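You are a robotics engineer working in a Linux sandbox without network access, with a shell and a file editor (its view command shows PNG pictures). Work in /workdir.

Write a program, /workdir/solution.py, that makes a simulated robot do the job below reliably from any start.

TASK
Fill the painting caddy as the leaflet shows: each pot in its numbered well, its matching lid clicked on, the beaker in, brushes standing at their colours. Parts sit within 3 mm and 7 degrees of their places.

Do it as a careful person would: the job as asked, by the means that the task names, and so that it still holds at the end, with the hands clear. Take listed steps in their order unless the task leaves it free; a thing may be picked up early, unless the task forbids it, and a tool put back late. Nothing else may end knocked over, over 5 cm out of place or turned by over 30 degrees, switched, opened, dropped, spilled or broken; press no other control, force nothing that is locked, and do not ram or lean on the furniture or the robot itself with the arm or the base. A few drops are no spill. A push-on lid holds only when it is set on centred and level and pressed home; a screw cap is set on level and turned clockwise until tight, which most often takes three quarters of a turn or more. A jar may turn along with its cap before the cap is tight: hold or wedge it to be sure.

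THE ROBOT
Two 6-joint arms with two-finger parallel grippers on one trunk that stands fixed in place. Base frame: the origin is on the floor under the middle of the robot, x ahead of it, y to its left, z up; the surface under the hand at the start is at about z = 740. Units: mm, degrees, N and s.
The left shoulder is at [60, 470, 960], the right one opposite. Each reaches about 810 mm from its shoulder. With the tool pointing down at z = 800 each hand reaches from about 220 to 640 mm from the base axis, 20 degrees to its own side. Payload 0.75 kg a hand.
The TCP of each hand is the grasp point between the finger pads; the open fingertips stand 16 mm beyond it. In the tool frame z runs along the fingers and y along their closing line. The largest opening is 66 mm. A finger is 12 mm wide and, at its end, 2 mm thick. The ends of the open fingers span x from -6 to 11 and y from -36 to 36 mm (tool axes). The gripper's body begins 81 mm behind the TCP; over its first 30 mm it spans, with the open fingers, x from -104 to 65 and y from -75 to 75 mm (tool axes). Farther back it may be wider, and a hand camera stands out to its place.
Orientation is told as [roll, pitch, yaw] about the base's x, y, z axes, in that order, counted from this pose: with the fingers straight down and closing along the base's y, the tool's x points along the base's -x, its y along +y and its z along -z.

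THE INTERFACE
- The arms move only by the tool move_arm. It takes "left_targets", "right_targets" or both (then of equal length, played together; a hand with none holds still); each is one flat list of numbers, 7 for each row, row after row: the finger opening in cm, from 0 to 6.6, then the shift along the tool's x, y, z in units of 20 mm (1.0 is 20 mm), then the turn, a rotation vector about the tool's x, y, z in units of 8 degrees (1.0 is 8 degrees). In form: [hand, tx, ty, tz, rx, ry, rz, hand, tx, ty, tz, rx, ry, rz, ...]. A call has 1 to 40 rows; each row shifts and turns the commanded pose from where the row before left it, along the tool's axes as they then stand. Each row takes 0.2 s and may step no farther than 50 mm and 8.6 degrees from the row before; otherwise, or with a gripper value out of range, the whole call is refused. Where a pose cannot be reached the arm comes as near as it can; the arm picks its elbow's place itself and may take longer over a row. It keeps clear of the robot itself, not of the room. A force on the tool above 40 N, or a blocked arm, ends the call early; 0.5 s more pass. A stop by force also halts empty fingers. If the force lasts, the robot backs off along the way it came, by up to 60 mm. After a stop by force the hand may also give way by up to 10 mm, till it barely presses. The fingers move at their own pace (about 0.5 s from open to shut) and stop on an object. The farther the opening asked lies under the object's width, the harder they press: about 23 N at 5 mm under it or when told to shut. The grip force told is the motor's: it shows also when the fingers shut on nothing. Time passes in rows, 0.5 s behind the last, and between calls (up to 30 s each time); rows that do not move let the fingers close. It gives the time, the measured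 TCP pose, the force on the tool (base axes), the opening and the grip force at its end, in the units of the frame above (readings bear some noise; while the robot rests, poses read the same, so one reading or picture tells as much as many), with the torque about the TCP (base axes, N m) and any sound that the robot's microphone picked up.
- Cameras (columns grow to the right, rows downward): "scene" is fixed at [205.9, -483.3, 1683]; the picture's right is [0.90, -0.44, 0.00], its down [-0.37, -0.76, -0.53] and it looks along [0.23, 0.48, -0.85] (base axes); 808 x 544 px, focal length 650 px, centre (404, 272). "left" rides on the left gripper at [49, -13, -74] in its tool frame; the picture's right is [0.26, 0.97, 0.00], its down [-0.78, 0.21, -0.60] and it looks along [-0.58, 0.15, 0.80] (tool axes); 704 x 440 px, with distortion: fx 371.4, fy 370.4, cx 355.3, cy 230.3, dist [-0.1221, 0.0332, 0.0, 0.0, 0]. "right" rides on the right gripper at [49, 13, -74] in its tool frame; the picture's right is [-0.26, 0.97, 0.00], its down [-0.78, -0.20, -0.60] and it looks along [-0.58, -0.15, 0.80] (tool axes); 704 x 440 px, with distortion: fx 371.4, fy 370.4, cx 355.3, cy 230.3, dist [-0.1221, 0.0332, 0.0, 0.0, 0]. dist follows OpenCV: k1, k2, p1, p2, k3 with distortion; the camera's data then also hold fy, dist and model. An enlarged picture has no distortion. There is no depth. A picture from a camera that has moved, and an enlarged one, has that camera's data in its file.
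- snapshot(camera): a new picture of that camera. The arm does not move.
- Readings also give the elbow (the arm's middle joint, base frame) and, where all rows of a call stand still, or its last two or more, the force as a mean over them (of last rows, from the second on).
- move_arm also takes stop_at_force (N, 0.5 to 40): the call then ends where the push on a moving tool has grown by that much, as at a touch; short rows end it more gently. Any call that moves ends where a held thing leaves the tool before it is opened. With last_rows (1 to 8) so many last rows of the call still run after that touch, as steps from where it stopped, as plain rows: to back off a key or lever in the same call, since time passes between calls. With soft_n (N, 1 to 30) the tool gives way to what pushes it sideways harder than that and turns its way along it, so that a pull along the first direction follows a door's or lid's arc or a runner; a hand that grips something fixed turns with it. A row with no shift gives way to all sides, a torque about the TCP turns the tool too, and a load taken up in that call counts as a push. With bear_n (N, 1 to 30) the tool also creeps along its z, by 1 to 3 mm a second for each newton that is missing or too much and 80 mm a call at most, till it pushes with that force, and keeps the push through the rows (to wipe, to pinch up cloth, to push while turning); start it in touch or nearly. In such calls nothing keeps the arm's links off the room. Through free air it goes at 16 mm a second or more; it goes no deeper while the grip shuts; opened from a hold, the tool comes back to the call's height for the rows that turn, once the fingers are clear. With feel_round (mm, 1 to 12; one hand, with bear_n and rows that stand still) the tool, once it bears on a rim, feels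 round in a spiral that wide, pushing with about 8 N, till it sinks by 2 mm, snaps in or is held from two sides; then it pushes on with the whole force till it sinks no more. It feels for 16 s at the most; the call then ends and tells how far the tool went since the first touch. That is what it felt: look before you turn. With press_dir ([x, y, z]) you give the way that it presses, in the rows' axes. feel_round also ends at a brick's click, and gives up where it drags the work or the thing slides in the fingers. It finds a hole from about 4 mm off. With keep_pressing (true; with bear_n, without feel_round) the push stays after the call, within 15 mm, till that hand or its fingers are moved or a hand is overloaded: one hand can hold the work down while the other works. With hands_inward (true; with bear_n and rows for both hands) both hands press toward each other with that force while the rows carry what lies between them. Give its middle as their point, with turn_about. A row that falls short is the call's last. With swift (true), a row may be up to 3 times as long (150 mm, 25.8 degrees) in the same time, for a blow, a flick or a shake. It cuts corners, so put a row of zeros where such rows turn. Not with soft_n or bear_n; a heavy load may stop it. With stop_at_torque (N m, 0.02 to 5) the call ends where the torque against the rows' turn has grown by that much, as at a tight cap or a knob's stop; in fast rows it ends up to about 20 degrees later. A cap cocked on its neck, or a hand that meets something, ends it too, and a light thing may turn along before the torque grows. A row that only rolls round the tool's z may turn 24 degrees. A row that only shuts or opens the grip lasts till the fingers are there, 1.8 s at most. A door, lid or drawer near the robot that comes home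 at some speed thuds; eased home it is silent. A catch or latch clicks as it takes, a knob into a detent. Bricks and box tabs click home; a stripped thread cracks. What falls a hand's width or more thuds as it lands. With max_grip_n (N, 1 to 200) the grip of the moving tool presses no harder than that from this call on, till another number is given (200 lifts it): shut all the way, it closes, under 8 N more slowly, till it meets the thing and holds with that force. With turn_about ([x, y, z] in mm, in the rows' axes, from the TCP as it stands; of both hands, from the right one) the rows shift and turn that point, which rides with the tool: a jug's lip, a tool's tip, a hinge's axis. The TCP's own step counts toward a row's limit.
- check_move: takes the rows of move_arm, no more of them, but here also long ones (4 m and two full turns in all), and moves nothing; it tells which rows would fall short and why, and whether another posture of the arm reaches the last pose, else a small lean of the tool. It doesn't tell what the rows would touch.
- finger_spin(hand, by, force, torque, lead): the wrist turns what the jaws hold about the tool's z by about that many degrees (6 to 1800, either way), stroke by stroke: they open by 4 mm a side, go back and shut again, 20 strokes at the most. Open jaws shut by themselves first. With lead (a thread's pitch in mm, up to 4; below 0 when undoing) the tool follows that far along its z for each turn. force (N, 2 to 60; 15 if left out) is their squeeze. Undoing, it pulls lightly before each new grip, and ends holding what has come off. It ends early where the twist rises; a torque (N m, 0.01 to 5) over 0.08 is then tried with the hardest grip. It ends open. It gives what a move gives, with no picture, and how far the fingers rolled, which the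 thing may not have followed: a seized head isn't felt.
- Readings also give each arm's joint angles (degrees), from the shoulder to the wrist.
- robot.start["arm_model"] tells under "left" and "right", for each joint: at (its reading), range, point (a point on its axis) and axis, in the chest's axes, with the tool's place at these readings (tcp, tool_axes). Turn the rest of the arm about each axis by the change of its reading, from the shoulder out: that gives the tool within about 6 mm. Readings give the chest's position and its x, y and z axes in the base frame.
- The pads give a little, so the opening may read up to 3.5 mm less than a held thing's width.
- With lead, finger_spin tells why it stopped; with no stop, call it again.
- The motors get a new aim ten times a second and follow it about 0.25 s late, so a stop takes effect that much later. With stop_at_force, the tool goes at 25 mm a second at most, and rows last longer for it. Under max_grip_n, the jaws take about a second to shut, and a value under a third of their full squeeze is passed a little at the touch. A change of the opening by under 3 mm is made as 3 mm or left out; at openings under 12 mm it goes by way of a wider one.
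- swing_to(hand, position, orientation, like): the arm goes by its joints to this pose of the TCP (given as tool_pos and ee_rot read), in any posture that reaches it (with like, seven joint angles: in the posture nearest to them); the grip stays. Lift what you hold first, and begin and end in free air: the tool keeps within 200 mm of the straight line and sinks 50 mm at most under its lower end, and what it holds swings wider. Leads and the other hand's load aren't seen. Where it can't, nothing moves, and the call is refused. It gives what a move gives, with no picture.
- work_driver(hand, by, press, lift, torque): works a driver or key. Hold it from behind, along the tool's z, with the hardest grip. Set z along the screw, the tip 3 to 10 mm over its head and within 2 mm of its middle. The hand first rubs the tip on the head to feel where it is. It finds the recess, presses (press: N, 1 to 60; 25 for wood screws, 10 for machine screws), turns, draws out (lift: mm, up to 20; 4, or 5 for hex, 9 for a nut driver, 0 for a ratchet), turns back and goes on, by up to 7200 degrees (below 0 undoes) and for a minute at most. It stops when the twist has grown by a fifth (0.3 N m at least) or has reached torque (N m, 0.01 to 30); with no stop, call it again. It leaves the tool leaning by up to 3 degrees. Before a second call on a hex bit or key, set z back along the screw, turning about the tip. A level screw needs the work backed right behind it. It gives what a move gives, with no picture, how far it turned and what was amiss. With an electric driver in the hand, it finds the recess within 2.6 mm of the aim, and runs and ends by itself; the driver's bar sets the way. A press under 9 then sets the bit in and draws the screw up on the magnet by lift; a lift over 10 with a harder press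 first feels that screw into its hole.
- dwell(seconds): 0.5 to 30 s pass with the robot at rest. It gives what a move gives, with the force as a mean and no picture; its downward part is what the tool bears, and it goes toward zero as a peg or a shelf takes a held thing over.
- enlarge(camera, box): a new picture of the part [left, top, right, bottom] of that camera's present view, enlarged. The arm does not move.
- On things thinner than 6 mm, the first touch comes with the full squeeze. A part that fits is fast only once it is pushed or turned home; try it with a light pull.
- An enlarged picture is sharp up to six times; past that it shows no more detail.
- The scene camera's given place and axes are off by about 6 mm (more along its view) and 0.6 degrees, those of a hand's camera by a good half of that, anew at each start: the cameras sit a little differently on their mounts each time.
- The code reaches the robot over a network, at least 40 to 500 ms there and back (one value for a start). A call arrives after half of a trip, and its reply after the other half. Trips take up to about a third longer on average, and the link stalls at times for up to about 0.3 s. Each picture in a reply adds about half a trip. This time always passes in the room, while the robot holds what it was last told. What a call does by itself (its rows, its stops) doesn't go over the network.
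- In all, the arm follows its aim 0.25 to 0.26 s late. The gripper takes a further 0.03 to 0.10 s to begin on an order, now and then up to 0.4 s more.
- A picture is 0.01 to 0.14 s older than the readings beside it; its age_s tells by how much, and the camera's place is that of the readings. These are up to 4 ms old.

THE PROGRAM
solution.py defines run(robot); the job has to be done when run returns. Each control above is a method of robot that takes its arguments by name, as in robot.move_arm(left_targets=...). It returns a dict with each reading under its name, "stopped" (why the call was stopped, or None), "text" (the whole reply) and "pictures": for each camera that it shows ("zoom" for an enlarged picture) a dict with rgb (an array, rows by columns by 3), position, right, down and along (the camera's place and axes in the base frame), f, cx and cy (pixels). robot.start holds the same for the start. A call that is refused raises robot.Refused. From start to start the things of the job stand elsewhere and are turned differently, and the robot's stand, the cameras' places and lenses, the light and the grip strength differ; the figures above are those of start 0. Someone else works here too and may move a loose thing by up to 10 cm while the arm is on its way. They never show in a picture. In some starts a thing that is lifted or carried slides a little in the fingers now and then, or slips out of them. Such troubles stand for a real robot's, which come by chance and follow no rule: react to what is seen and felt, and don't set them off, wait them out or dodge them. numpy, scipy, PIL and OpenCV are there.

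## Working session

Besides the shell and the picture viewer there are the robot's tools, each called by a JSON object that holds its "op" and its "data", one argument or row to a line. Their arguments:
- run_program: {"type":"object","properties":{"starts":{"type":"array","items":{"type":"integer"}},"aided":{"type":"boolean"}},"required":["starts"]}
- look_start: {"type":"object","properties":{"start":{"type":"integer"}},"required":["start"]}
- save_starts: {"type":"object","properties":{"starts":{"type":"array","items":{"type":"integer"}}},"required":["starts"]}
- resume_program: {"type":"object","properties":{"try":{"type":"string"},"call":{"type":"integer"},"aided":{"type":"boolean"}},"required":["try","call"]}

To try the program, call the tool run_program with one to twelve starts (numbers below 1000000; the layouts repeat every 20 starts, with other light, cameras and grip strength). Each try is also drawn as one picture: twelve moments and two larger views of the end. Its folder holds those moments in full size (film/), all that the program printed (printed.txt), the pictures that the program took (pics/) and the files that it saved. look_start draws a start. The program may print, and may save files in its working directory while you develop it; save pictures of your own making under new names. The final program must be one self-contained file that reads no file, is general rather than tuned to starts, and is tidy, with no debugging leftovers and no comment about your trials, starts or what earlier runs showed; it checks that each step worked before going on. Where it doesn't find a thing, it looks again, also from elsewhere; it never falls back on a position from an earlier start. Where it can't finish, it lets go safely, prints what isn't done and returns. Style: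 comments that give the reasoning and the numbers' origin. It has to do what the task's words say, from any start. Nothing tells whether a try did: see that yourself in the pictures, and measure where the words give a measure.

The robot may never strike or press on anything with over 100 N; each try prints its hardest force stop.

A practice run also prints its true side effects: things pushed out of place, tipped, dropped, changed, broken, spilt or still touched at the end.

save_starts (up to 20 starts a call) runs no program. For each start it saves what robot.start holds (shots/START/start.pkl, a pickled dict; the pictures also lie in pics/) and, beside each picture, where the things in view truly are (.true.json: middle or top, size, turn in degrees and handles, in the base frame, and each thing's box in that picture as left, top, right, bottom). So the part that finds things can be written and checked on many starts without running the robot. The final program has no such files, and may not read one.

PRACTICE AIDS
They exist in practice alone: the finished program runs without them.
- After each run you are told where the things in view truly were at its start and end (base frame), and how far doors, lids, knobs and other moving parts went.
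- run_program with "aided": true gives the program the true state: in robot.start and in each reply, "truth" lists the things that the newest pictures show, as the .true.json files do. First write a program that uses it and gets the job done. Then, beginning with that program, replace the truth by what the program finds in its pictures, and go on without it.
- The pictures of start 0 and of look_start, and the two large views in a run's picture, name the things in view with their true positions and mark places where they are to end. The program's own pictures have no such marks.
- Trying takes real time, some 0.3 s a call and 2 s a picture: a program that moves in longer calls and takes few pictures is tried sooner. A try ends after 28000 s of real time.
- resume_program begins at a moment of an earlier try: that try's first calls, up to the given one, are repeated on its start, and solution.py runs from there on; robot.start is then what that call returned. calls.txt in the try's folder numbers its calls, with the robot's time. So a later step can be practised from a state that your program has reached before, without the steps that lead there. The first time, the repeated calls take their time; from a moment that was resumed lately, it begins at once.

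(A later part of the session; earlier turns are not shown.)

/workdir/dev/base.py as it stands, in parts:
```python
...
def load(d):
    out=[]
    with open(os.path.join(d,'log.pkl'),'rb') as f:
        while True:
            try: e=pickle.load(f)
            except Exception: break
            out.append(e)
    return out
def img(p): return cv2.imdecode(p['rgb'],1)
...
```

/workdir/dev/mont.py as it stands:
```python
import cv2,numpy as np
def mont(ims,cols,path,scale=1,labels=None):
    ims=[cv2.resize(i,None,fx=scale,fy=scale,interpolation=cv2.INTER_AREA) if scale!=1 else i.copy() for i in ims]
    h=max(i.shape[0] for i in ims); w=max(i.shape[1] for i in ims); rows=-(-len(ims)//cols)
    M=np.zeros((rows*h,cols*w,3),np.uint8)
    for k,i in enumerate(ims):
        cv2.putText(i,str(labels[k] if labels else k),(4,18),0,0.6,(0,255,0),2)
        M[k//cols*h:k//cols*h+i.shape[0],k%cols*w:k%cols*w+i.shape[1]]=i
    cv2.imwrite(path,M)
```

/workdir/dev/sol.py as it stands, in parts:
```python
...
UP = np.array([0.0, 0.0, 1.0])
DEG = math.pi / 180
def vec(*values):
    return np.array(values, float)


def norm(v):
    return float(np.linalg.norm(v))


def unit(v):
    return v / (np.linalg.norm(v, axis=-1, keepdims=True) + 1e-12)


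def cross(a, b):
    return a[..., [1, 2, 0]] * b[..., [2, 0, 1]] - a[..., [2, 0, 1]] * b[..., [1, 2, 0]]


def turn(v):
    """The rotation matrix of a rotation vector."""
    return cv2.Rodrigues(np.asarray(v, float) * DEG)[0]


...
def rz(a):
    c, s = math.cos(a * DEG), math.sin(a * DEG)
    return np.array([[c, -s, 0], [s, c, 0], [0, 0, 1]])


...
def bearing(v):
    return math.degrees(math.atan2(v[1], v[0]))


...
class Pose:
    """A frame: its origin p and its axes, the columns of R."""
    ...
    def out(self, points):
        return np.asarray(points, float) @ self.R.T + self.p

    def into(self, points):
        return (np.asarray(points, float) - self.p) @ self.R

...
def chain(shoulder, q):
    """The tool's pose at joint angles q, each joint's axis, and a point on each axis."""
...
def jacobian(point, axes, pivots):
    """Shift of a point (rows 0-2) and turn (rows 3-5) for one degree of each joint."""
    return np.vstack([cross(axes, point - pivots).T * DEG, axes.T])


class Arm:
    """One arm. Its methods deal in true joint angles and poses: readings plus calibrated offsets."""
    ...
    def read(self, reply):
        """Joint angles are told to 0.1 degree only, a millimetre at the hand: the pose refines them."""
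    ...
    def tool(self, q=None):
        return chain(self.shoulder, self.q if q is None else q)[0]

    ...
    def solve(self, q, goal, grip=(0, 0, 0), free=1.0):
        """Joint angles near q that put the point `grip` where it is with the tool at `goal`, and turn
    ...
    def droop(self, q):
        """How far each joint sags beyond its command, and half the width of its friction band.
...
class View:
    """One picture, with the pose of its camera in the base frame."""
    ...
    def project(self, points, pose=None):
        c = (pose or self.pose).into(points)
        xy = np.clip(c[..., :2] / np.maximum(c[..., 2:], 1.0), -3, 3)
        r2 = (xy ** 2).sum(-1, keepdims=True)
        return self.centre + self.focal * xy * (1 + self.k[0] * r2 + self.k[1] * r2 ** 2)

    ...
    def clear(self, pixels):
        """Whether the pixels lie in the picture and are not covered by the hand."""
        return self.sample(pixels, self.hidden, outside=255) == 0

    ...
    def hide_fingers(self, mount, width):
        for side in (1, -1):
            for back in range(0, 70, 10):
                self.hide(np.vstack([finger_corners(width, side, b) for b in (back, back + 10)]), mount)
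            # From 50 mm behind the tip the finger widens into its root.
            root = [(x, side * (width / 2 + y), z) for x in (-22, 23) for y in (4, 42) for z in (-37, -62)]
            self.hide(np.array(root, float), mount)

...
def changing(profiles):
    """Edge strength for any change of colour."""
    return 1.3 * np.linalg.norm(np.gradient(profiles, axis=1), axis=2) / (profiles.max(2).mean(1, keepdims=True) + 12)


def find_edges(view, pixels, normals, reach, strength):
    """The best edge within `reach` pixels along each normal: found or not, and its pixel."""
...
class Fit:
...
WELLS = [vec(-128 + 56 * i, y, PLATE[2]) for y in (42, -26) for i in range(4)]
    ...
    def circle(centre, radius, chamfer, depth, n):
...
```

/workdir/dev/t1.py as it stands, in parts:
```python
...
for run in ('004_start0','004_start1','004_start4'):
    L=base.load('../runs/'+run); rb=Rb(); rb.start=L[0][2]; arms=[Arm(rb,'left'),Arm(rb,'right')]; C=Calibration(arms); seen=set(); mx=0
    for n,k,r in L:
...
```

{"op": "run_program", "data": {
  "starts": [0,4],
  "aided": true
}}

```text
start 0: the program ran to its end; ended at 189 s after 135 calls; force stops 1, the hardest at 40 N; side effects: none; picture: runs/007_start0/film.png
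truly, at the start (base frame, mm): painting caddy middle [569.0, 119.0, 764.0], turned -90.0 degrees; yellow paint pot middle [617.0, 434.0, 758.0], turned -98.0 degrees; orange paint pot middle [412.0, 464.0, 758.0], turned -72.0 degrees; red paint pot middle [606.0, 523.0, 758.0], turned -56.0 degrees; pink paint pot middle [392.0, 295.0, 758.0], turned -135.0 degrees; purple paint pot middle [503.0, 530.0, 758.0], turned -95.0 degrees; blue paint pot middle [529.0, 384.0, 758.0], turned -33.0 degrees; green paint pot middle [448.0, 395.0, 758.0], turned -84.0 degrees; black paint pot middle [558.0, 326.0, 758.0], turned -92.0 degrees; rinse beaker middle [701.0, 379.0, 775.0], turned -99.0 degrees; teal class brush middle [624.0, -332.0, 756.0], turned -96.0 degrees; white class brush middle [620.0, -376.0, 756.0], turned -96.0 degrees; orange class brush middle [629.0, -287.0, 756.0], turned -96.0 degrees; yellow pot lid middle [525.0, -202.0, 745.0], turned -80.0 degrees; orange pot lid middle [655.0, -87.0, 745.0], turned -73.0 degrees; red pot lid middle [432.0, -4.0, 745.0], turned -113.0 degrees
truly, at the end (base frame, mm): painting caddy middle [569.0, 119.0, 764.0], turned -90.0 degrees; yellow paint pot middle [612.0, 246.0, 774.0], turned -121.0 degrees; orange paint pot middle [412.0, 464.0, 758.0], turned -72.0 degrees; red paint pot middle [606.0, 523.0, 758.0], turned -56.0 degrees; pink paint pot middle [392.0, 295.0, 758.0], turned -135.0 degrees; purple paint pot middle [503.0, 530.0, 758.0], turned -95.0 degrees; blue paint pot middle [529.0, 384.0, 758.0], turned -33.0 degrees; green paint pot middle [448.0, 395.0, 758.0], turned -84.0 degrees; black paint pot middle [558.0, 326.0, 758.0], turned -92.0 degrees; rinse beaker middle [701.0,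 379.0, 775.0], turned -99.0 degrees; teal class brush middle [624.0, -332.0, 756.0], turned -96.0 degrees; white class brush middle [620.0, -376.0, 756.0], turned -96.0 degrees; orange class brush middle [629.0, -287.0, 756.0], turned -96.0 degrees; yellow pot lid middle [525.0, -202.0, 745.0], turned -80.0 degrees; orange pot lid middle [655.0, -87.0, 745.0], turned -73.0 degrees; red pot lid middle [565.0, 264.0, 775.0], turned -147.0 degrees

start 4: the program ran to its end; ended at 202 s after 135 calls; force stops 0; side effects: none; picture: runs/007_start4/film.png
truly, at the start (base frame, mm): painting caddy middle [570.0, 86.0, 764.0], turned -96.0 degrees; yellow paint pot middle [572.0, 396.0, 758.0], turned -100.0 degrees; orange paint pot middle [410.0, 386.0, 758.0], turned -128.0 degrees; red paint pot middle [412.0, 455.0, 758.0], turned -28.0 degrees; pink paint pot middle [395.0, 271.0, 758.0], turned -107.0 degrees; purple paint pot middle [402.0, 522.0, 758.0], turned -120.0 degrees; blue paint pot middle [471.0, 456.0, 758.0], turned -54.0 degrees; green paint pot middle [484.0, 336.0, 758.0], turned -142.0 degrees; black paint pot middle [557.0, 311.0, 758.0], turned -81.0 degrees; rinse beaker middle [666.0, 397.0, 775.0], turned -67.0 degrees; teal class brush middle [575.0, -321.0, 756.0], turned -72.0 degrees; white class brush middle [589.0, -363.0, 756.0], turned -72.0 degrees; orange class brush middle [561.0, -278.0, 756.0], turned -72.0 degrees; yellow pot lid middle [515.0, -183.0, 745.0], turned -97.0 degrees; orange pot lid middle [650.0, -124.0, 745.0], turned -98.0 degrees; red pot lid middle [344.0, -28.0, 745.0], turned -77.0 degrees
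truly, at the end (base frame, mm): painting caddy middle [570.0, 86.0, 764.0], turned -96.0 degrees; yellow paint pot middle [626.0, 208.0, 774.0], turned -105.0 degrees; orange paint pot middle [410.0, 386.0, 758.0], turned -128.0 degrees; red paint pot middle [412.0, 455.0, 758.0], turned -28.0 degrees; pink paint pot middle [395.0, 271.0, 758.0], turned -107.0 degrees; purple paint pot middle [402.0, 522.0, 758.0], turned -120.0 degrees; blue paint pot middle [471.0, 456.0, 758.0], turned -54.0 degrees; green paint pot middle [484.0, 336.0, 758.0], turned -142.0 degrees; black paint pot middle [557.0, 311.0, 758.0], turned -81.0 degrees; rinse beaker middle [666.0, 397.0, 775.0], turned -67.0 degrees; teal class brush middle [575.0, -321.0, 756.0], turned -72.0 degrees; white class brush middle [589.0, -363.0, 756.0], turned -72.0 degrees; orange class brush middle [561.0, -278.0, 756.0], turned -72.0 degrees; yellow pot lid middle [515.0, -183.0, 745.0], turned -97.0 degrees; orange pot lid middle [650.0, -124.0, 745.0], turned -98.0 degrees; red pot lid middle [646.0, 205.0, 787.0], turned -48.0 degrees
```

```bash
cd /workdir; tail -n +14 runs/007_start0/log.txt | cut -c1-220; echo; tail -n +14 runs/007_start4/log.txt | cut -c1-220; cd dev; cat > show.py <<'EOF'
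import sys,base,cv2,re
from mont import mont
def shots(run):
    L=base.load('/workdir/runs/'+run); out=[]
    for i,(n,k,r) in enumerate(L):
        if n in('snapshot','enlarge'):
            note=L[i+1][1] if i+1<len(L) and L[i+1][0]=='note' else {}
            out.append((note.get('tag',''),list(r['pictures'].values())[0],note))
    return out
if __name__=='__main__':
    S=[s for s in shots(sys.argv[1]) if re.search(sys.argv[2],s[0])]
    if len(sys.argv)>5: S=eval('S['+sys.argv[5]+']')
    mont([cv2.resize(base.img(s[1]),(704,int(704*base.img(s[1]).shape[0]/base.img(s[1]).shape[1])),interpolation=cv2.INTER_AREA) for s in S],int(sys.argv[3]),'/workdir/tmp/m.png',float(sys.argv[4]),[s[0] for s in S])
EOF
python3 show.py 007_start4 '^pot.*[^z]$' 3 0.75
```

```text
pot at [-0.84 -0.36 -0.33]
width 30.7 [1.26 1.39 0.02]
width 30.7
potput [-0.02 -0.01  0.33]
   None [ 0.17 -1.28 -0.48] [ 0.22 -1.25  0.52 -0.16  0.22 -0.1 ] [-9.4  2.6  1.4] 30.7 
   None [ 0.7  -1.5  -0.83] [ 0.65 -1.53  4.17  0.14 -0.3  -0.09] [-6.1  1.6  8.1] 30.7 
   None [ 0.72 -1.47 -1.04] [ 0.66 -1.51  7.96  0.21 -0.31 -0.04] [-8.4  3.1 12.3] 30.7 
   None [ 1.93 -2.18 -0.86] [ 1.78 -2.18 12.14 -0.   -0.77 -0.02] [-12.1   4.9  16.8] 30.7 
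   None [ 3.67 -2.7  -0.68] [ 3.43 -2.66 16.31 -0.19 -1.27 -0.02] [-15.3   5.9  18.4] 30.7 
   None [ 5.5  -3.42 -0.42] [ 5.16 -3.34 20.56 -0.43 -1.8   0.02] [-15.2   6.6  19.1] 30.7 
   None [  5.14  -3.65 -10.89] [ 4.87 -3.6  14.09 -0.29 -1.43  0.04] [-8.6  4.5 14.2] 30.7 
   None [  5.45  -3.7  -11.19] [ 5.17 -3.62 17.79 -0.46 -1.49  0.09] [-10.9   3.2  19.4] 30.7 
{'name': 'yellow paint pot', 'centre': [615.0, 245.0, 781.0], 'size': [32.0, 32.0, 36.0], 'yaw': -118.0, 'tilt': 17, 'foot_top_z': [758.0, 804.0]}
lid at [-0.45  0.91 -0.99]
width 35.2 [-0.13 -1.22  0.99]
width 35.2
lidput [ 5.51 -3.24  5.69]
   None [-3.14  2.56 -5.22] [-2.96  2.51 -4.21  0.22  0.86  0.02] [-11.5   7.1  17.4] 35.2 
   None [-2.08  2.27 -6.84] [-1.96  2.24 -1.83  0.11  0.61  0.12] [-8.2  5.7 17. ] 34.9 
   None [ -1.31   2.23 -11.85] [-1.24  2.19 -2.84  0.18  0.38  0.01] [-7.1  5.2 14.1] 33.0 
   None [ -0.86   2.02 -12.06] [-0.82  2.    0.95  0.1   0.2   0.02] [-8.3  5.5 19.5] 33.0 
   None [ -0.24   1.44 -16.15] [-0.22  1.43  0.85  0.01  0.09  0.1 ] [-7.4  5.3 17.5] 32.0 
   None [  0.1    1.23 -16.27] [ 0.09  1.24  4.73 -0.04 -0.03  0.09] [-12.9   6.8  23.4] 32.0 
   None [  0.14   1.32 -16.37] [ 0.12  1.33  8.63 -0.09 -0.09  0.14] [-17.7   9.   28.1] 32.0 
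   None [  1.11   0.51 -16.58] [ 1.03  0.56 12.41 -0.25 -0.39  0.16] [-17.8  10.2  29.1] 32.0 
   stopped in row 3 (left hand): the force on the tool passed its limit at 40 N (the readings are from after the stop); the commanded pose is now the measured one [  1.5    0.59 -15.68] [ 1.41  0.65 17.31 -0.33 -0.43  0.
{'name': 'red pot lid', 'centre': [565.0, 264.0, 775.0], 'size': [36.0, 36.0, 11.0], 'yaw': -147.0, 'tilt': 180, 'foot_top_z': [770.0, 781.0]}

pot at [ 0.02 -0.98 -0.18]
width 30.2 [ 1.09  1.42 -0.1 ]
width 30.2
potput [-0.11 -0.14 -0.48]
   None [-1.44 -0.15 -0.39] [-1.44 -0.1   0.6  -0.26  0.02  0.11] [-1.2  1.7  4.2] 30.2 
   None [ 1.17 -0.48 -1.09] [ 1.06 -0.43  3.89 -0.25 -0.59  0.1 ] [-8.6  4.3  3.2] 30.2 
   None [ 1.75 -1.92 -6.15] [ 1.69 -1.83  2.83 -0.48 -0.31  0.12] [-10.3   3.5   1.8] 30.2 
   None [  1.5   -1.76 -10.75] [ 1.41 -1.69  2.23 -0.36 -0.45  0.12] [ 0.2 -0.8  3. ] 30.2 
   None [  1.33  -2.15 -13.94] [ 1.25 -2.08  3.04 -0.38 -0.45 -0.07] [ 1.3 -0.3  2.7] 30.2 
   None [  2.09  -2.02 -14.25] [ 1.96 -1.96  6.73 -0.33 -0.7  -0.15] [-6.3  2.1  8.7] 30.2 
   None [  2.74  -2.32 -14.55] [ 2.58 -2.23 10.43 -0.47 -0.88 -0.02] [-4.8  1.  10.2] 30.2 
   None [  3.16  -2.55 -14.73] [ 2.99 -2.43 14.25 -0.64 -0.99 -0.15] [-12.5   5.6  16. ] 30.2 
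{'name': 'yellow paint pot', 'centre': [627.0, 208.0, 774.0], 'size': [32.0, 32.0, 36.0], 'yaw': -116.0, 'tilt': 0, 'foot_top_z': [756.0, 792.0]}
lid at [-0.18  0.76 -1.08]
width 35.3 [7.03 2.94 1.39]
width 35.3
lidput [-2.21  0.54 -2.71]
   None [ 2.96 -1.33  6.19] [ 2.86 -1.29  7.19 -0.17 -0.48  0.04] [-11.8   5.3  13.4] 35.3 
   None [ 4.69 -2.15  5.83] [ 4.48 -2.04 10.8  -0.54 -1.04 -0.03] [-0.4  0.6 17.4] 35.3 
   None [ 5.4  -2.41  5.59] [ 5.1  -2.3  14.58 -0.49 -1.33  0.19] [-5.   4.8 20.5] 35.3 
   None [ 6.9  -3.03  5.73] [ 6.52 -2.86 18.69 -0.85 -1.78  0.01] [-5.1  1.7 22. ] 35.3 
   None [ 8.22 -3.33  5.53] [ 7.75 -3.11 22.47 -1.05 -2.17  0.19] [-8.9  3.9 23.1] 35.3 
   None [ 9.74 -3.92  5.54] [ 9.16 -3.66 26.48 -1.22 -2.61  0.25] [-3.7  1.9 24.9] 35.3 
   None [11.28 -4.55  5.48] [10.6  -4.22 30.38 -1.56 -3.07  0.27] [-10.2   3.5  27.9] 35.3 
   None [12.79 -6.24  5.31] [12.04 -5.97 34.26 -1.33 -3.64 -0.06] [-13.1   5.7  29.6] 34.9 
   None [14.07 -8.09 -0.94] [13.33 -7.66 31.91 -2.07 -3.49  0.18] [-7.6  2.2 22. ] 35.3 
   None [16.29 -9.53 -1.7 ] [15.47 -9.03 35.11 -2.4  -3.81  0.28] [-13.7   4.6  25.3] 35.3 
{'name': 'red pot lid', 'centre': [646.0, 205.0, 787.0], 'size': [36.0, 36.0, 11.0], 'yaw': -48.0, 'tilt': 48, 'foot_top_z': [765.0, 809.0]}
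```

View /workdir/tmp/m.png

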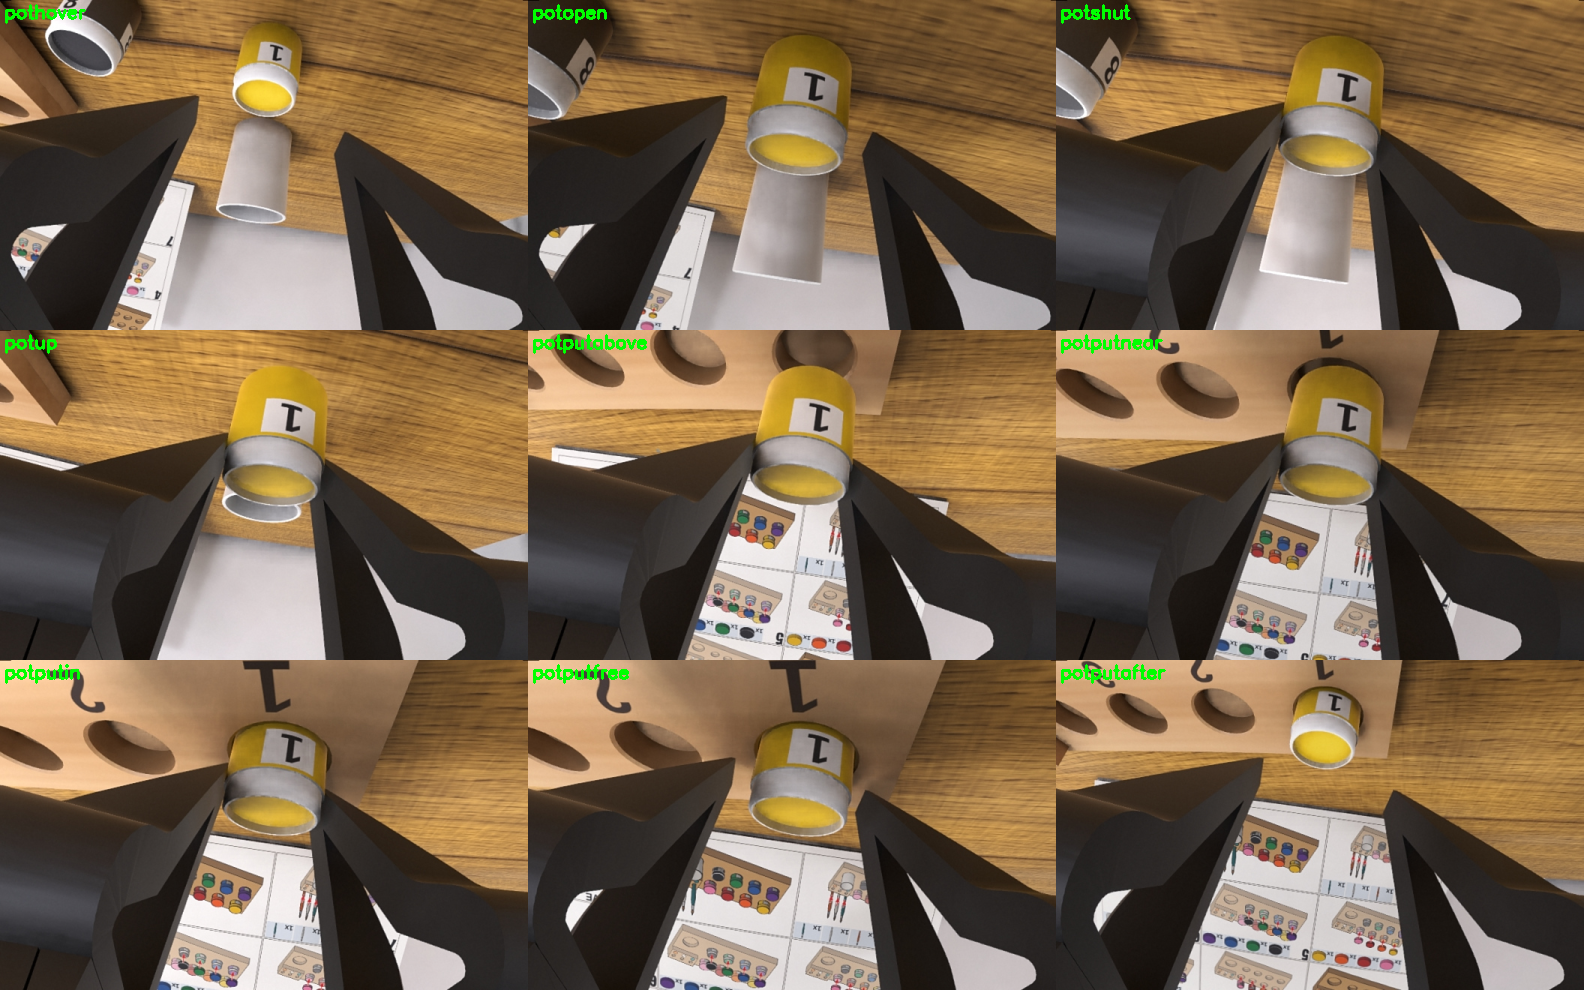

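```bash
cd /workdir/dev; python3 show.py 007_start4 '^(pothoverz|potshutz|potputafterz|lidhover|lidhoverz|lidshutz|lidup|lidputabove|beakerz)$' 3 0.75
```

```text
(no output)
```

View /workdir/tmp/m.png

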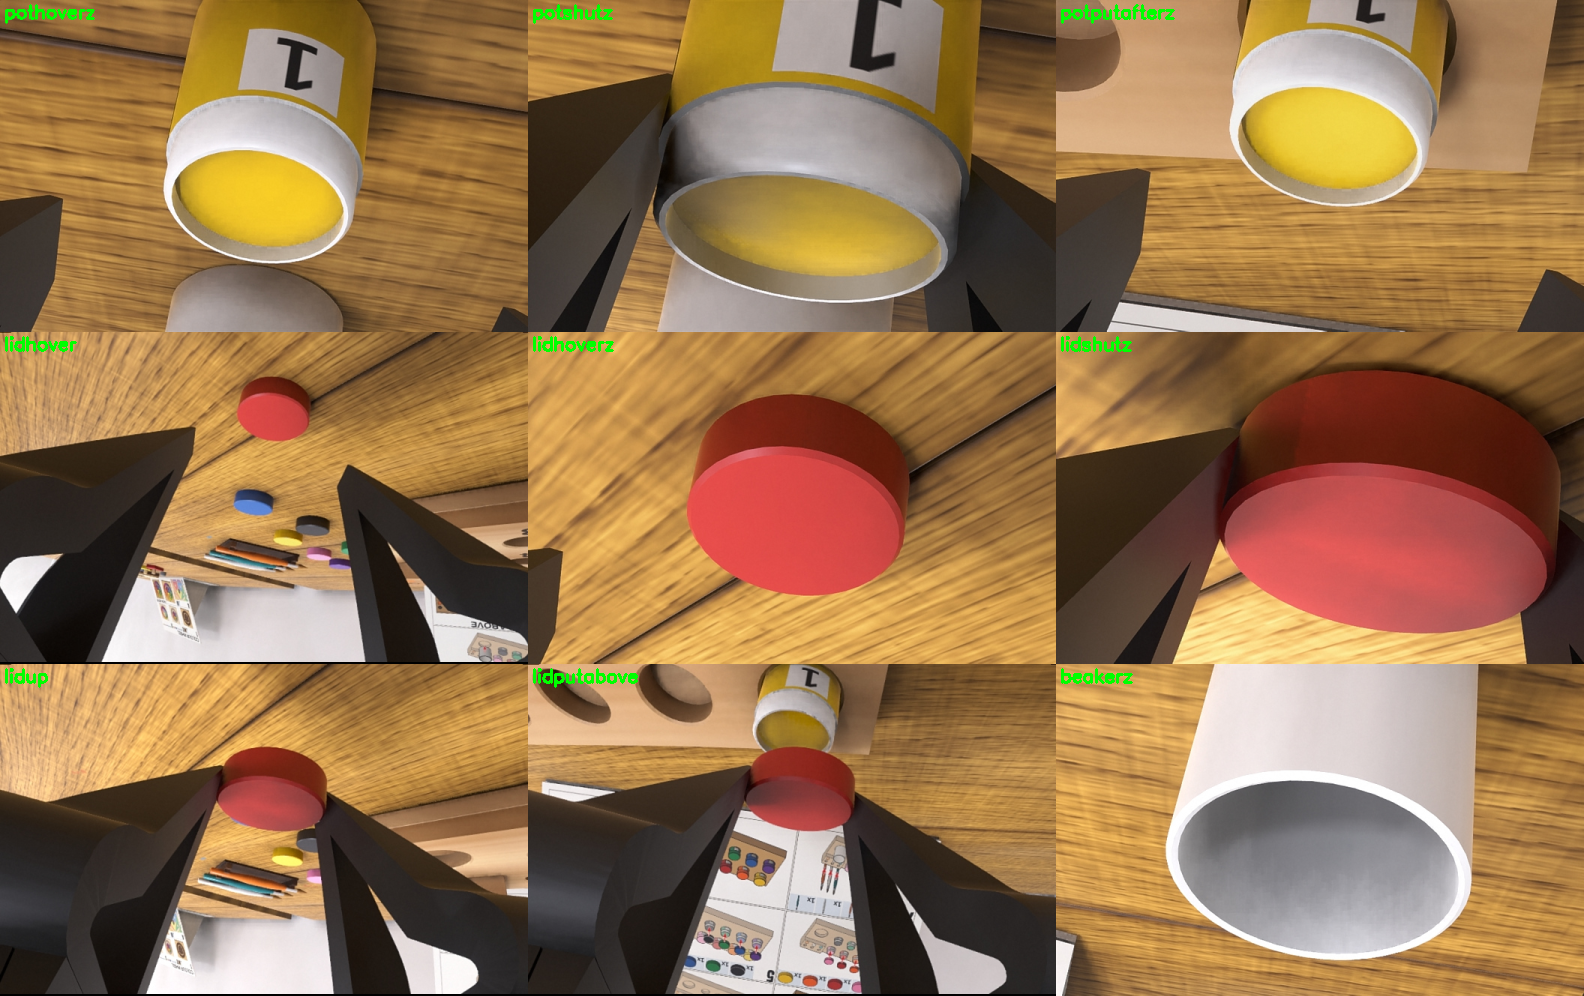

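```bash
cd /workdir/dev; cat > a7.py <<'EOF'
from sol import *
import base,show
from mont import mont
from scipy.optimize import least_squares
np.set_printoptions(precision=2,suppress=True,linewidth=200)
def paler(p):
    w=p.min(2); return -2*np.gradient(w,axis=1)/(p.max(2).mean(1,keepdims=True)+12)
def model(pose,eye,rings,sides):
    e=pose.into(eye); P=[];T=[];S=[]; b=bearing(e)
    for r,z,part,sg in rings:
        a=np.radians(b+np.linspace(-65,65,24)+(180 if part=='far' else 0)); o=np.c_[np.cos(a),np.sin(a),0*a]
        P.append(r*o+z*UP); T.append(cross(UP,o)*(sg or 1)); S+=[abs(sg)]*len(a)
    for r0,z0,r1,z1,sg in sides:
        for s in(1,-1):
            k=(r1-r0)/(z1-z0); a=np.radians(b)+s*np.arccos((r0+k*(e[2]-z0))/norm(e[:2])); o=vec(np.cos(a),np.sin(a),0)
            A,B=r0*o+z0*UP,r1*o+z1*UP; P.append(A+np.linspace(.1,.9,12)[:,None]*(B-A)); T.append(np.tile(unit(B-A)*s*(sg or 1),(12,1))); S+=[abs(sg)]*12
    return pose.out(np.vstack(P)),np.vstack(T)@pose.R.T,np.array(S)[:,None]
def mk(p,n):
    p=dict(p); p['rgb']=base.img(p)[...,::-1]; v=View(p,n['eye']); return v
def fit(items,par,fn,name):
    views=[mk(p,n) for _,p,n,_,_ in items]
    for v,it in zip(views,items): v.hide_fingers(it[2]['mount'],it[2]['width'])
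    ids=sorted({it[3] for it in items}); x=np.r_[par,np.concatenate([[it[4] for it in items if it[3]==i][0][:2] for i in ids]),np.zeros(2*len(items))]; n=len(par)
    def pts(x,j):
        it=items[j]; k=n+2*ids.index(it[3]); m=n+2*len(ids)+2*j
        return model(Pose((x[k]+x[m],x[k+1]+x[m+1],it[4][2])),views[j].pose.p,*fn(x[:n]))
    x0=x.copy()
    for reach in(3,2,1.5,1,.7,.5,.4):
        M=[]
        for j,v in enumerate(views):
            P,T,S=pts(x,j); px=v.project(P); nr=unit(v.project(P+.1*T)-px)[:,::-1]*(1,-1); sc=v.focal[0]/norm(P[0]-v.pose.p)
            f,at=find_edges(v,px,nr,max(2,round(reach*sc)),lambda p:np.where(S,paler(p),changing(p))*2); M.append((f&v.clear(px),at,nr,sc))
        def res(x): return np.r_[np.concatenate([((v.project(pts(x,j)[0])-M[j][1])*M[j][2]).sum(1)[M[j][0]]/M[j][3] for j,v in enumerate(views)]),(x[:n]-par)*(.5 if reach>1 else .1),x[n+2*len(ids):]*.3]
        x=least_squares(res,x,loss='cauchy',f_scale=reach/4).x
    print(name,x[:n],x[n:]-x0[n:],np.median(abs(res(x))))
    ims=[]
    for j,v in enumerate(views):
        im=np.ascontiguousarray(v.rgb[...,::-1].astype(np.uint8))
        for u in v.project(pts(x,j)[0]): cv2.circle(im,tuple(np.round(u*8).astype(int)),14,(0,255,0),-1,cv2.LINE_AA,3)
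        ims.append(cv2.resize(im,(704,490)))
    return ims
def world(run,name):
    L=base.load('../runs/'+run); T={}
    for n,k,r in L[:30]:
        t=r.get('truth') or []; t=t['things'] if isinstance(t,dict) else t
        T.update({x['name']:x for x in t})
    c=T['painting caddy']; return Pose((*c['centre'][:2],740),rz(c['yaw'])).into(np.array(T[name]['centre'])*(1,1,0)+740*UP)
I={'pot':[],'lid':[],'bk':[]}
for run in('007_start0','007_start4'):
    for t,p,n in show.shots(run):
        if t in('pothoverz','pothover','potopen'): I['pot'].append((t,p,n,run,n['caddy'].out(world(run,'yellow paint pot'))))
        if t in('lidhoverz','lidhover','lidopen'): I['lid'].append((t,p,n,run,n['caddy'].out(world(run,'red pot lid'))))
        if t in('beaker','beakerz'): I['bk'].append((t,p,n,run,n['caddy'].out(world(run,'rinse beaker'))))
a=fit(I['pot'],vec(14.5,13.5,33,27,16,0.3,36),lambda p:([(p[0],p[6],'far',1),(p[1],p[6],'near',-1),(p[1],p[2],'far',-1),(p[4],p[3],'near',1),(p[4],p[5],'near',0)],[(p[4],2,p[4],25,0)]),'pot')
b=fit(I['lid'],vec(17.4,18,10.2,0,11),lambda p:([(p[0],p[4],'far',0),(p[1],p[2],'near',0),(p[1],p[3],'near',0)],[(p[1],0,p[1],10,0)]),'lid')
c=fit(I['bk'],vec(26,24.5,23.5,70),lambda p:([(p[0],p[3],'far',1),(p[1],p[3],'near',-1),(p[2],0,'near',1)],[(p[2],0,p[0],70,1)]),'bk')
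mont([a[1],a[5],b[1],b[4],c[0],c[2]],3,'../tmp/m.png',.75)
EOF
python3 a7.py
cat > a8.py <<'EOF'
from sol import *
import base
np.set_printoptions(precision=3,suppress=True,linewidth=200)
class Rb: pass
for run in('005_start2','005_start3'):
  L=base.load('../runs/'+run); rb=Rb(); rb.start=L[0][2]
  for side in('left','right'):
    a=Arm(rb,side); X=[];Y=[];Q=[]
    for i,(n,k,r) in enumerate(L):
        if n=='note' and 'q' in k:
            r=L[i-1][2]; a.read(r); qc=np.array(k['q'][side]); tool,ax,pv=chain(a.shoulder,a.q_read)
            J=jacobian(tool.p,ax,pv); J[:3]/=DEG*1000
            tau=J.T@np.r_[r[side+'_wrist_force'],r[side+'_moment']]
            X.append(a.q_read-qc-a.droop(a.q_read)[0]); Y.append(tau)
    X=np.array(X)[6:];Y=np.array(Y)[6:]
    print(run,side,'Nm/deg',np.array([np.polyfit(X[:,j],Y[:,j],1)[0] for j in range(6)]),'r',np.array([np.corrcoef(X[:,j],Y[:,j])[0,1] for j in range(6)]),'sd',Y.std(0))
EOF
python3 a8.py
```

```text
pot [13.72 14.68 37.7  28.85 15.77  3.66 37.4 ] [-2.08 -0.51 -4.55 -0.14 -0.   -0.02  1.19  0.32 -1.26 -0.53  0.01 -0.14  0.48 -0.03 -0.31  0.2 ] 0.08776359956566429
lid [17.4  18.1   8.98 -1.23  9.82] [ 0.5   0.27  2.1  -1.13 -0.11  0.07  0.21 -0.1  -0.06  0.03 -0.14  0.1   0.16 -0.18 -0.01  0.05] 0.048845796636482315
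bk [ 14.84  16.18  23.72 103.04] [-47.03  -1.13 -49.26  -0.26  -0.11  -0.04   0.11   0.04  -0.15  -0.03   0.15   0.03] 0.0424057028656237
005_start2 left Nm/deg [-0.041  0.908  4.082 -0.014 -1.399 -0.011] r [-0.286  0.491  0.875 -0.233 -0.27  -0.361] sd [0.395 1.186 2.005 0.164 1.246 0.084]
005_start2 right Nm/deg [ 0.818  0.82   3.692  0.251 -0.653  0.172] r [ 0.571  0.463  0.777  0.416 -0.13   0.612] sd [0.417 1.12  2.025 0.183 1.256 0.102]
005_start3 left Nm/deg [-0.037  0.864  3.753 -0.015 -0.654 -0.01 ] r [-0.272  0.49   0.811 -0.244 -0.132 -0.299] sd [0.377 1.102 1.945 0.176 1.219 0.097]
005_start3 right Nm/deg [ 0.874  0.886  3.402  0.254 -0.732  0.175] r [ 0.538  0.507  0.776  0.409 -0.152  0.627] sd [0.399 1.135 2.013 0.183 1.269 0.112]
```

View /workdir/tmp/m.png

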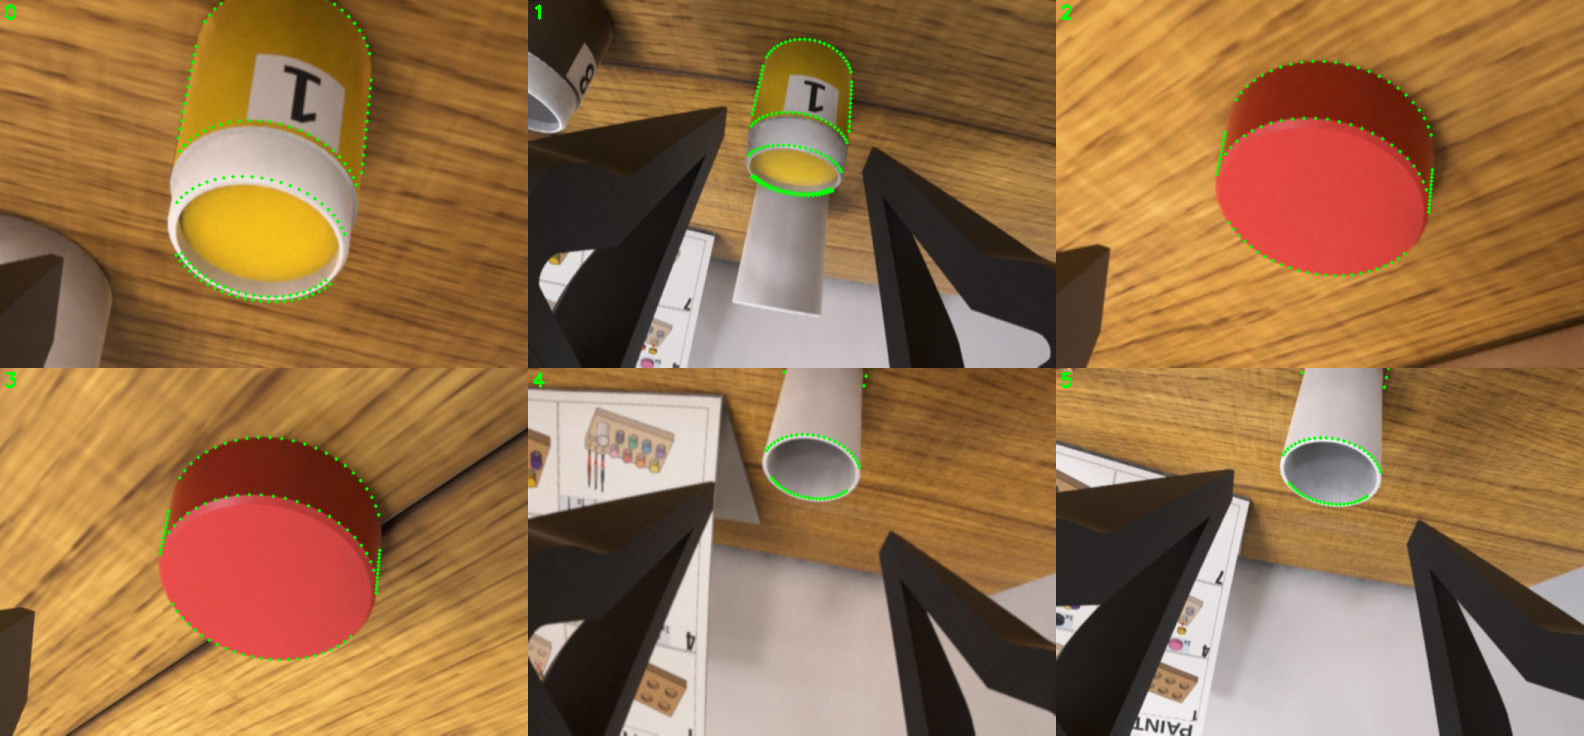

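```bash
cd /workdir/dev; python3 - <<'EOF'
s=open('a7.py').read()
s=s.replace("np.zeros(2*len(items))","np.zeros(3*len(items))").replace("m=n+2*len(ids)+2*j","m=n+2*len(ids)+3*j").replace("it[4][2]))","it[4][2]+x[m+2]))").replace("x[n+2*len(ids):]*.3","x[n+2*len(ids):]*.1")
s=s[:s.index("a=fit(I['pot']")]
s=s.replace("        if t in('beaker',","        if t in('potputafterz','potputafter') and '4' in run: I['pot'].append((t,p,n,run+'w',n['caddy'].out(WELLS[0])-14*UP))\n        if t in('potshutz',): I['pot'].append((t,p,n,run+'s',n['caddy'].out(world(run,'yellow paint pot'))))\n        if t=='cal' and n['side']=='left' and n['caddy'] is not None: pass\n        if t in('beaker',")
s+='''
a=fit(I['pot'],vec(15,13.9,27.7,16,0),lambda p:([(p[0],36,'far',1),(p[1],36,'near',-1),(16,p[2],'near',1),(16,p[4],'near',0)],[(16,2,16,25,0)]),'pot')
print([i[0] for i in I['pot']])
mont(a[:12],4,'../tmp/m.png',.55)
'''
open('a7.py','w').write(s)
EOF
python3 a7.py
cat > a8.py <<'EOF'
from sol import *
import base
np.set_printoptions(precision=2,suppress=True,linewidth=200)
class Rb: pass
for run in('007_start0','007_start4'):
    L=base.load('../runs/'+run); rb=Rb(); rb.start=L[0][2]; a=Arm(rb,'left'); qc=a.command.copy(); P=chain(a.shoulder,qc)[0]; X=[];Y=[];tag=''
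    for i,(n,k,r) in enumerate(L):
        if n=='note': tag=k.get('tag','')
        if n=='move_arm' and 'left_targets' in k:
            a.read(r)
            for row in np.array(k['left_targets']).reshape(-1,7): P=P*Pose(row[1:4]*20,turn(row[4:]*8))
            if r['stopped']: print({k:v for k,v in r.items() if k in('stopped',)}); break
            qc=a.solve(a.q_read,P)
            tool,ax,pv=chain(a.shoulder,a.q_read); J=jacobian(tool.p,ax,pv); J[:3]/=DEG*1000
            if tag in('potputnear','lidputnear'):
                X.append(a.q_read-qc-a.droop(a.q_read)[0]); Y.append(J[:3].T@a.force)
                if '4' in run: print(X[-1],Y[-1],a.force,r['left_moment'])
    X=np.array(X);Y=np.array(Y)
    print(run,'Nm/deg',np.array([np.polyfit(X[:,j],Y[:,j],1)[0] for j in range(6)]),'r',np.array([np.corrcoef(X[:,j],Y[:,j])[0,1] for j in range(6)]))
print([ (k,v) for k,v in L[-3][2].items() if 'left_' not in k and 'right_' not in k and k not in('truth','pictures')])
print({k for n,_,r in L for k in r})
EOF
python3 a8.py
```

```text
pot [13.77 14.39 26.98 16.    1.4 ] [ 1.15 -0.13  1.59  1.57 -3.05 -0.17 -2.66  2.06  0.72 -0.04 -2.02 -0.32  0.19  0.1   0.1   0.06  0.34  0.2  -0.69  0.    0.   -0.3   0.44 -0.17  0.13  0.05 -0.05  1.12 -0.54  0.22  1.01  0.    0.
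  1.08  0.19 -0.09  0.07 -0.19  0.09  0.82] 0.041192213814817684
['pothover', 'pothoverz', 'potopen', 'potshutz', 'pothover', 'pothoverz', 'potopen', 'potshutz', 'potputafter', 'potputafterz']
{'stopped': 'stopped in row 3 (left hand): the force on the tool passed its limit at 40 N (the readings are from after the stop); the commanded pose is now the measured one'}Traceback (most recent call last):
  File "/workdir/dev/a8.py", line 19, in <module>
    print(run,'Nm/deg',np.array([np.polyfit(X[:,j],Y[:,j],1)[0] for j in range(6)]),'r',np.array([np.corrcoef(X[:,j],Y[:,j])[0,1] for j in range(6)]))
                                            ~^^^^^
IndexError: too many indices for array: array is 1-dimensional, but 2 were indexed
```

View /workdir/tmp/m.png

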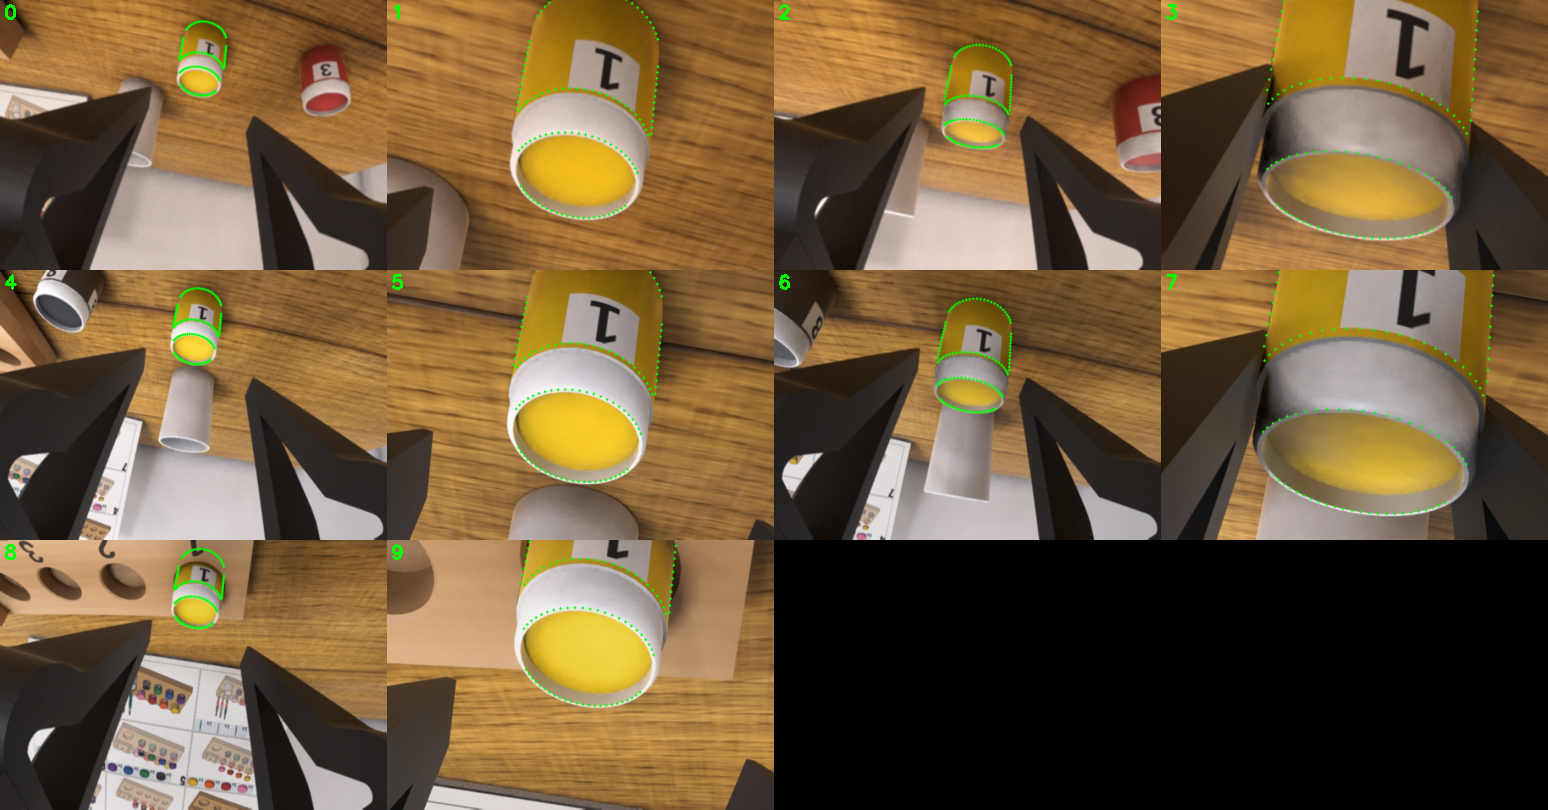

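```bash
cd /workdir/dev; sed -i 's/return -2\*np.gradient(w/return 2*np.gradient(w/' a7.py; python3 a7.py; sed -i "s/'potputnear','lidputnear'/'potputnearz','lidputnearz'/" a8.py; python3 a8.py
```

```text
pot [14.54 13.7  27.97 16.    1.32] [ 0.96 -0.07  1.6   1.57 -3.2  -0.16 -2.47  2.07  0.57  0.   -0.2  -0.14  0.48  0.32  0.04  0.11 -0.1   0.09  0.12 -0.   -0.   -0.29  0.08 -0.15  0.98  0.42 -0.06  0.96 -0.58  0.22  1.34 -0.    0.
  0.96 -0.3   0.06  1.06  0.3  -0.06  0.54] 0.03036015862915813
['pothover', 'pothoverz', 'potopen', 'potshutz', 'pothover', 'pothoverz', 'potopen', 'potshutz', 'potputafter', 'potputafterz']
{'stopped': 'stopped in row 3 (left hand): the force on the tool passed its limit at 40 N (the readings are from after the stop); the commanded pose is now the measured one'}
007_start0 Nm/deg [ 1.12  4.71  5.63 -0.07  0.59 -0.  ] r [ 0.88  0.97  0.94 -0.5   0.48 -0.05]
[-0.36 -1.16  0.18  0.17 -0.02  0.09] [ 0.64 -2.33 -0.95  0.1  -0.14  0.  ] [-1.2  1.7  4.2] [0.09, 0.17, -0.04]
[-0.36 -1.26  0.89  0.43 -0.17 -0.2 ] [ 0.17 -0.51  1.91  0.02  1.27  0.  ] [-8.6  4.3  3.2] [0.06, 0.13, -0.05]
[-0.37 -0.9   0.32  0.09  0.19 -0.29] [-0.75  0.6   2.82 -0.11  1.62 -0.  ] [-10.3   3.5   1.8] [-0.12, -0.1, 0.05]
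[-0.42 -0.92 -0.49  0.26 -0.07 -0.2 ] [-0.4  -1.96 -1.26 -0.05 -0.41  0.  ] [ 0.2 -0.8  3. ] [-0.04, 0.06, -0.02]
[-0.41 -1.01 -0.47 -0.02 -0.   -0.21] [ 0.17 -1.9  -1.41  0.03 -0.51  0.  ] [ 1.3 -0.3  2.7] [0.04, 0.1, 0.06]
[-0.4  -1.38 -0.46  0.15  0.14  0.21] [-0.48 -4.33 -1.01 -0.06  0.15 -0.  ] [-6.3  2.1  8.7] [0.1, 0.27, -0.01]
[-0.41 -1.75 -0.45  0.25  0.29 -0.03] [-0.71 -5.58 -2.16 -0.08 -0.32 -0.  ] [-4.8  1.  10.2] [0.12, 0.4, -0.01]
[-0.35 -2.16 -0.41 -0.21  0.49  0.08] [-0.14 -7.72 -1.36 -0.01  0.52 -0.  ] [-12.5   5.6  16. ] [0.26, 0.44, 0.15]
[ 0.06 -2.41 -0.15  0.18  0.04 -0.18] [-0.03 -6.44 -0.85  0.    0.72  0.  ] [-11.8   5.3  13.4] [-0.19, 0.13, -0.14]
[ 0.11 -2.68 -1.03  0.   -0.37 -0.12] [  0.24 -10.83  -6.25   0.06  -1.81   0.  ] [-0.4  0.6 17.4] [-0.08, 0.35, -0.06]
[ 0.02 -3.04 -1.06  0.52 -0.23 -0.62] [  1.45 -11.89  -5.53   0.24  -1.17  -0.  ] [-5.   4.8 20.5] [-0.13, 0.38, -0.12]
[-0.42 -3.39 -1.03  0.07 -0.48 -0.21] [ -0.35 -13.05  -6.5   -0.02  -1.59   0.  ] [-5.1  1.7 22. ] [-0.16, 0.41, -0.12]
[-0.42 -3.72 -1.02  0.09 -0.59 -0.25] [ -0.08 -13.11  -5.55   0.02  -1.03   0.  ] [-8.9  3.9 23.1] [-0.16, 0.4, -0.12]
[-0.43 -4.04 -1.07  0.39 -0.7  -0.71] [  0.13 -15.12  -8.01   0.06  -2.18   0.  ] [-3.7  1.9 24.9] [-0.14, 0.42, -0.12]
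[-0.39 -4.37 -1.04  0.15 -0.97 -0.55] [ -0.65 -16.07  -7.1   -0.05  -1.51  -0.  ] [-10.2   3.5  27.9] [-0.28, 0.49, -0.06]
[-0.04 -4.57 -1.31  0.71 -0.92 -0.83] [ -0.16 -16.67  -6.67   0.02  -1.18  -0.  ] [-13.1   5.7  29.6] [-0.14, 0.49, -0.14]
[-0.5  -4.08 -0.84 -0.44 -1.18 -0.18] [ -0.74 -12.8   -5.8   -0.08  -1.34  -0.  ] [-7.6  2.2 22. ] [-0.22, 0.35, 0.08]
[-0.51 -4.13 -1.28 -0.8  -1.13  0.1 ] [ -0.98 -13.93  -5.03  -0.11  -0.72  -0.  ] [-13.7   4.6  25.3] [-0.37, 0.25, 0.02]
007_start4 Nm/deg [1.63 4.26 4.92 0.13 1.41 0.  ] r [0.55 0.98 0.91 0.52 0.66 0.34]
[]
{'right_joint angles', 'right_grip_width', '3.03 times; it has an f, cx and cy of its own', 'left_ee_rot', 'right_wrist_force', 'pictures', "left joints allow a turn about the tool's z of", 'left_wrist_force', 'text', 'taken', '2.95 times; it has an f, cx and cy of its own', '2.99 times; it has an f, cx and cy of its own', 'stopped', '3.02 times; it has an f, cx and cy of its own', 'truth', 'arm_model', 'left_grip_force', 'right_tool_pos', 'chest axes', '3.06 times; it has an f, cx and cy of its own', 'left_mean force', '2.96 times; it has an f, cx and cy of its own', 'clock', '3.07 times; it has an f, cx and cy of its own', 'left_elbow', 'chest position', 'right_mean force', 'right_elbow', "right joints allow a turn about the tool's z of", '2.97 times; it has an f, cx and cy of its own', 'left_tool_pos', 'left_grip_width', '3.10 times; it has an f, cx and cy of its own', '2.98 times; it has an f, cx and cy of its own', '3.08 times; it has an f, cx and cy of its own', 'right_ee_rot', 'left_joint angles', '3.09 times; it has an f, cx and cy of its own', 'right_grip_force', 'left_moment', 'right_moment'}/workdir/dev/a7.py:15: RuntimeWarning: invalid value encountered in arccos
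  k=(r1-r0)/(z1-z0); a=np.radians(b)+s*np.arccos((r0+k*(e[2]-z0))/norm(e[:2])); o=vec(np.cos(a),np.sin(a),0)
```

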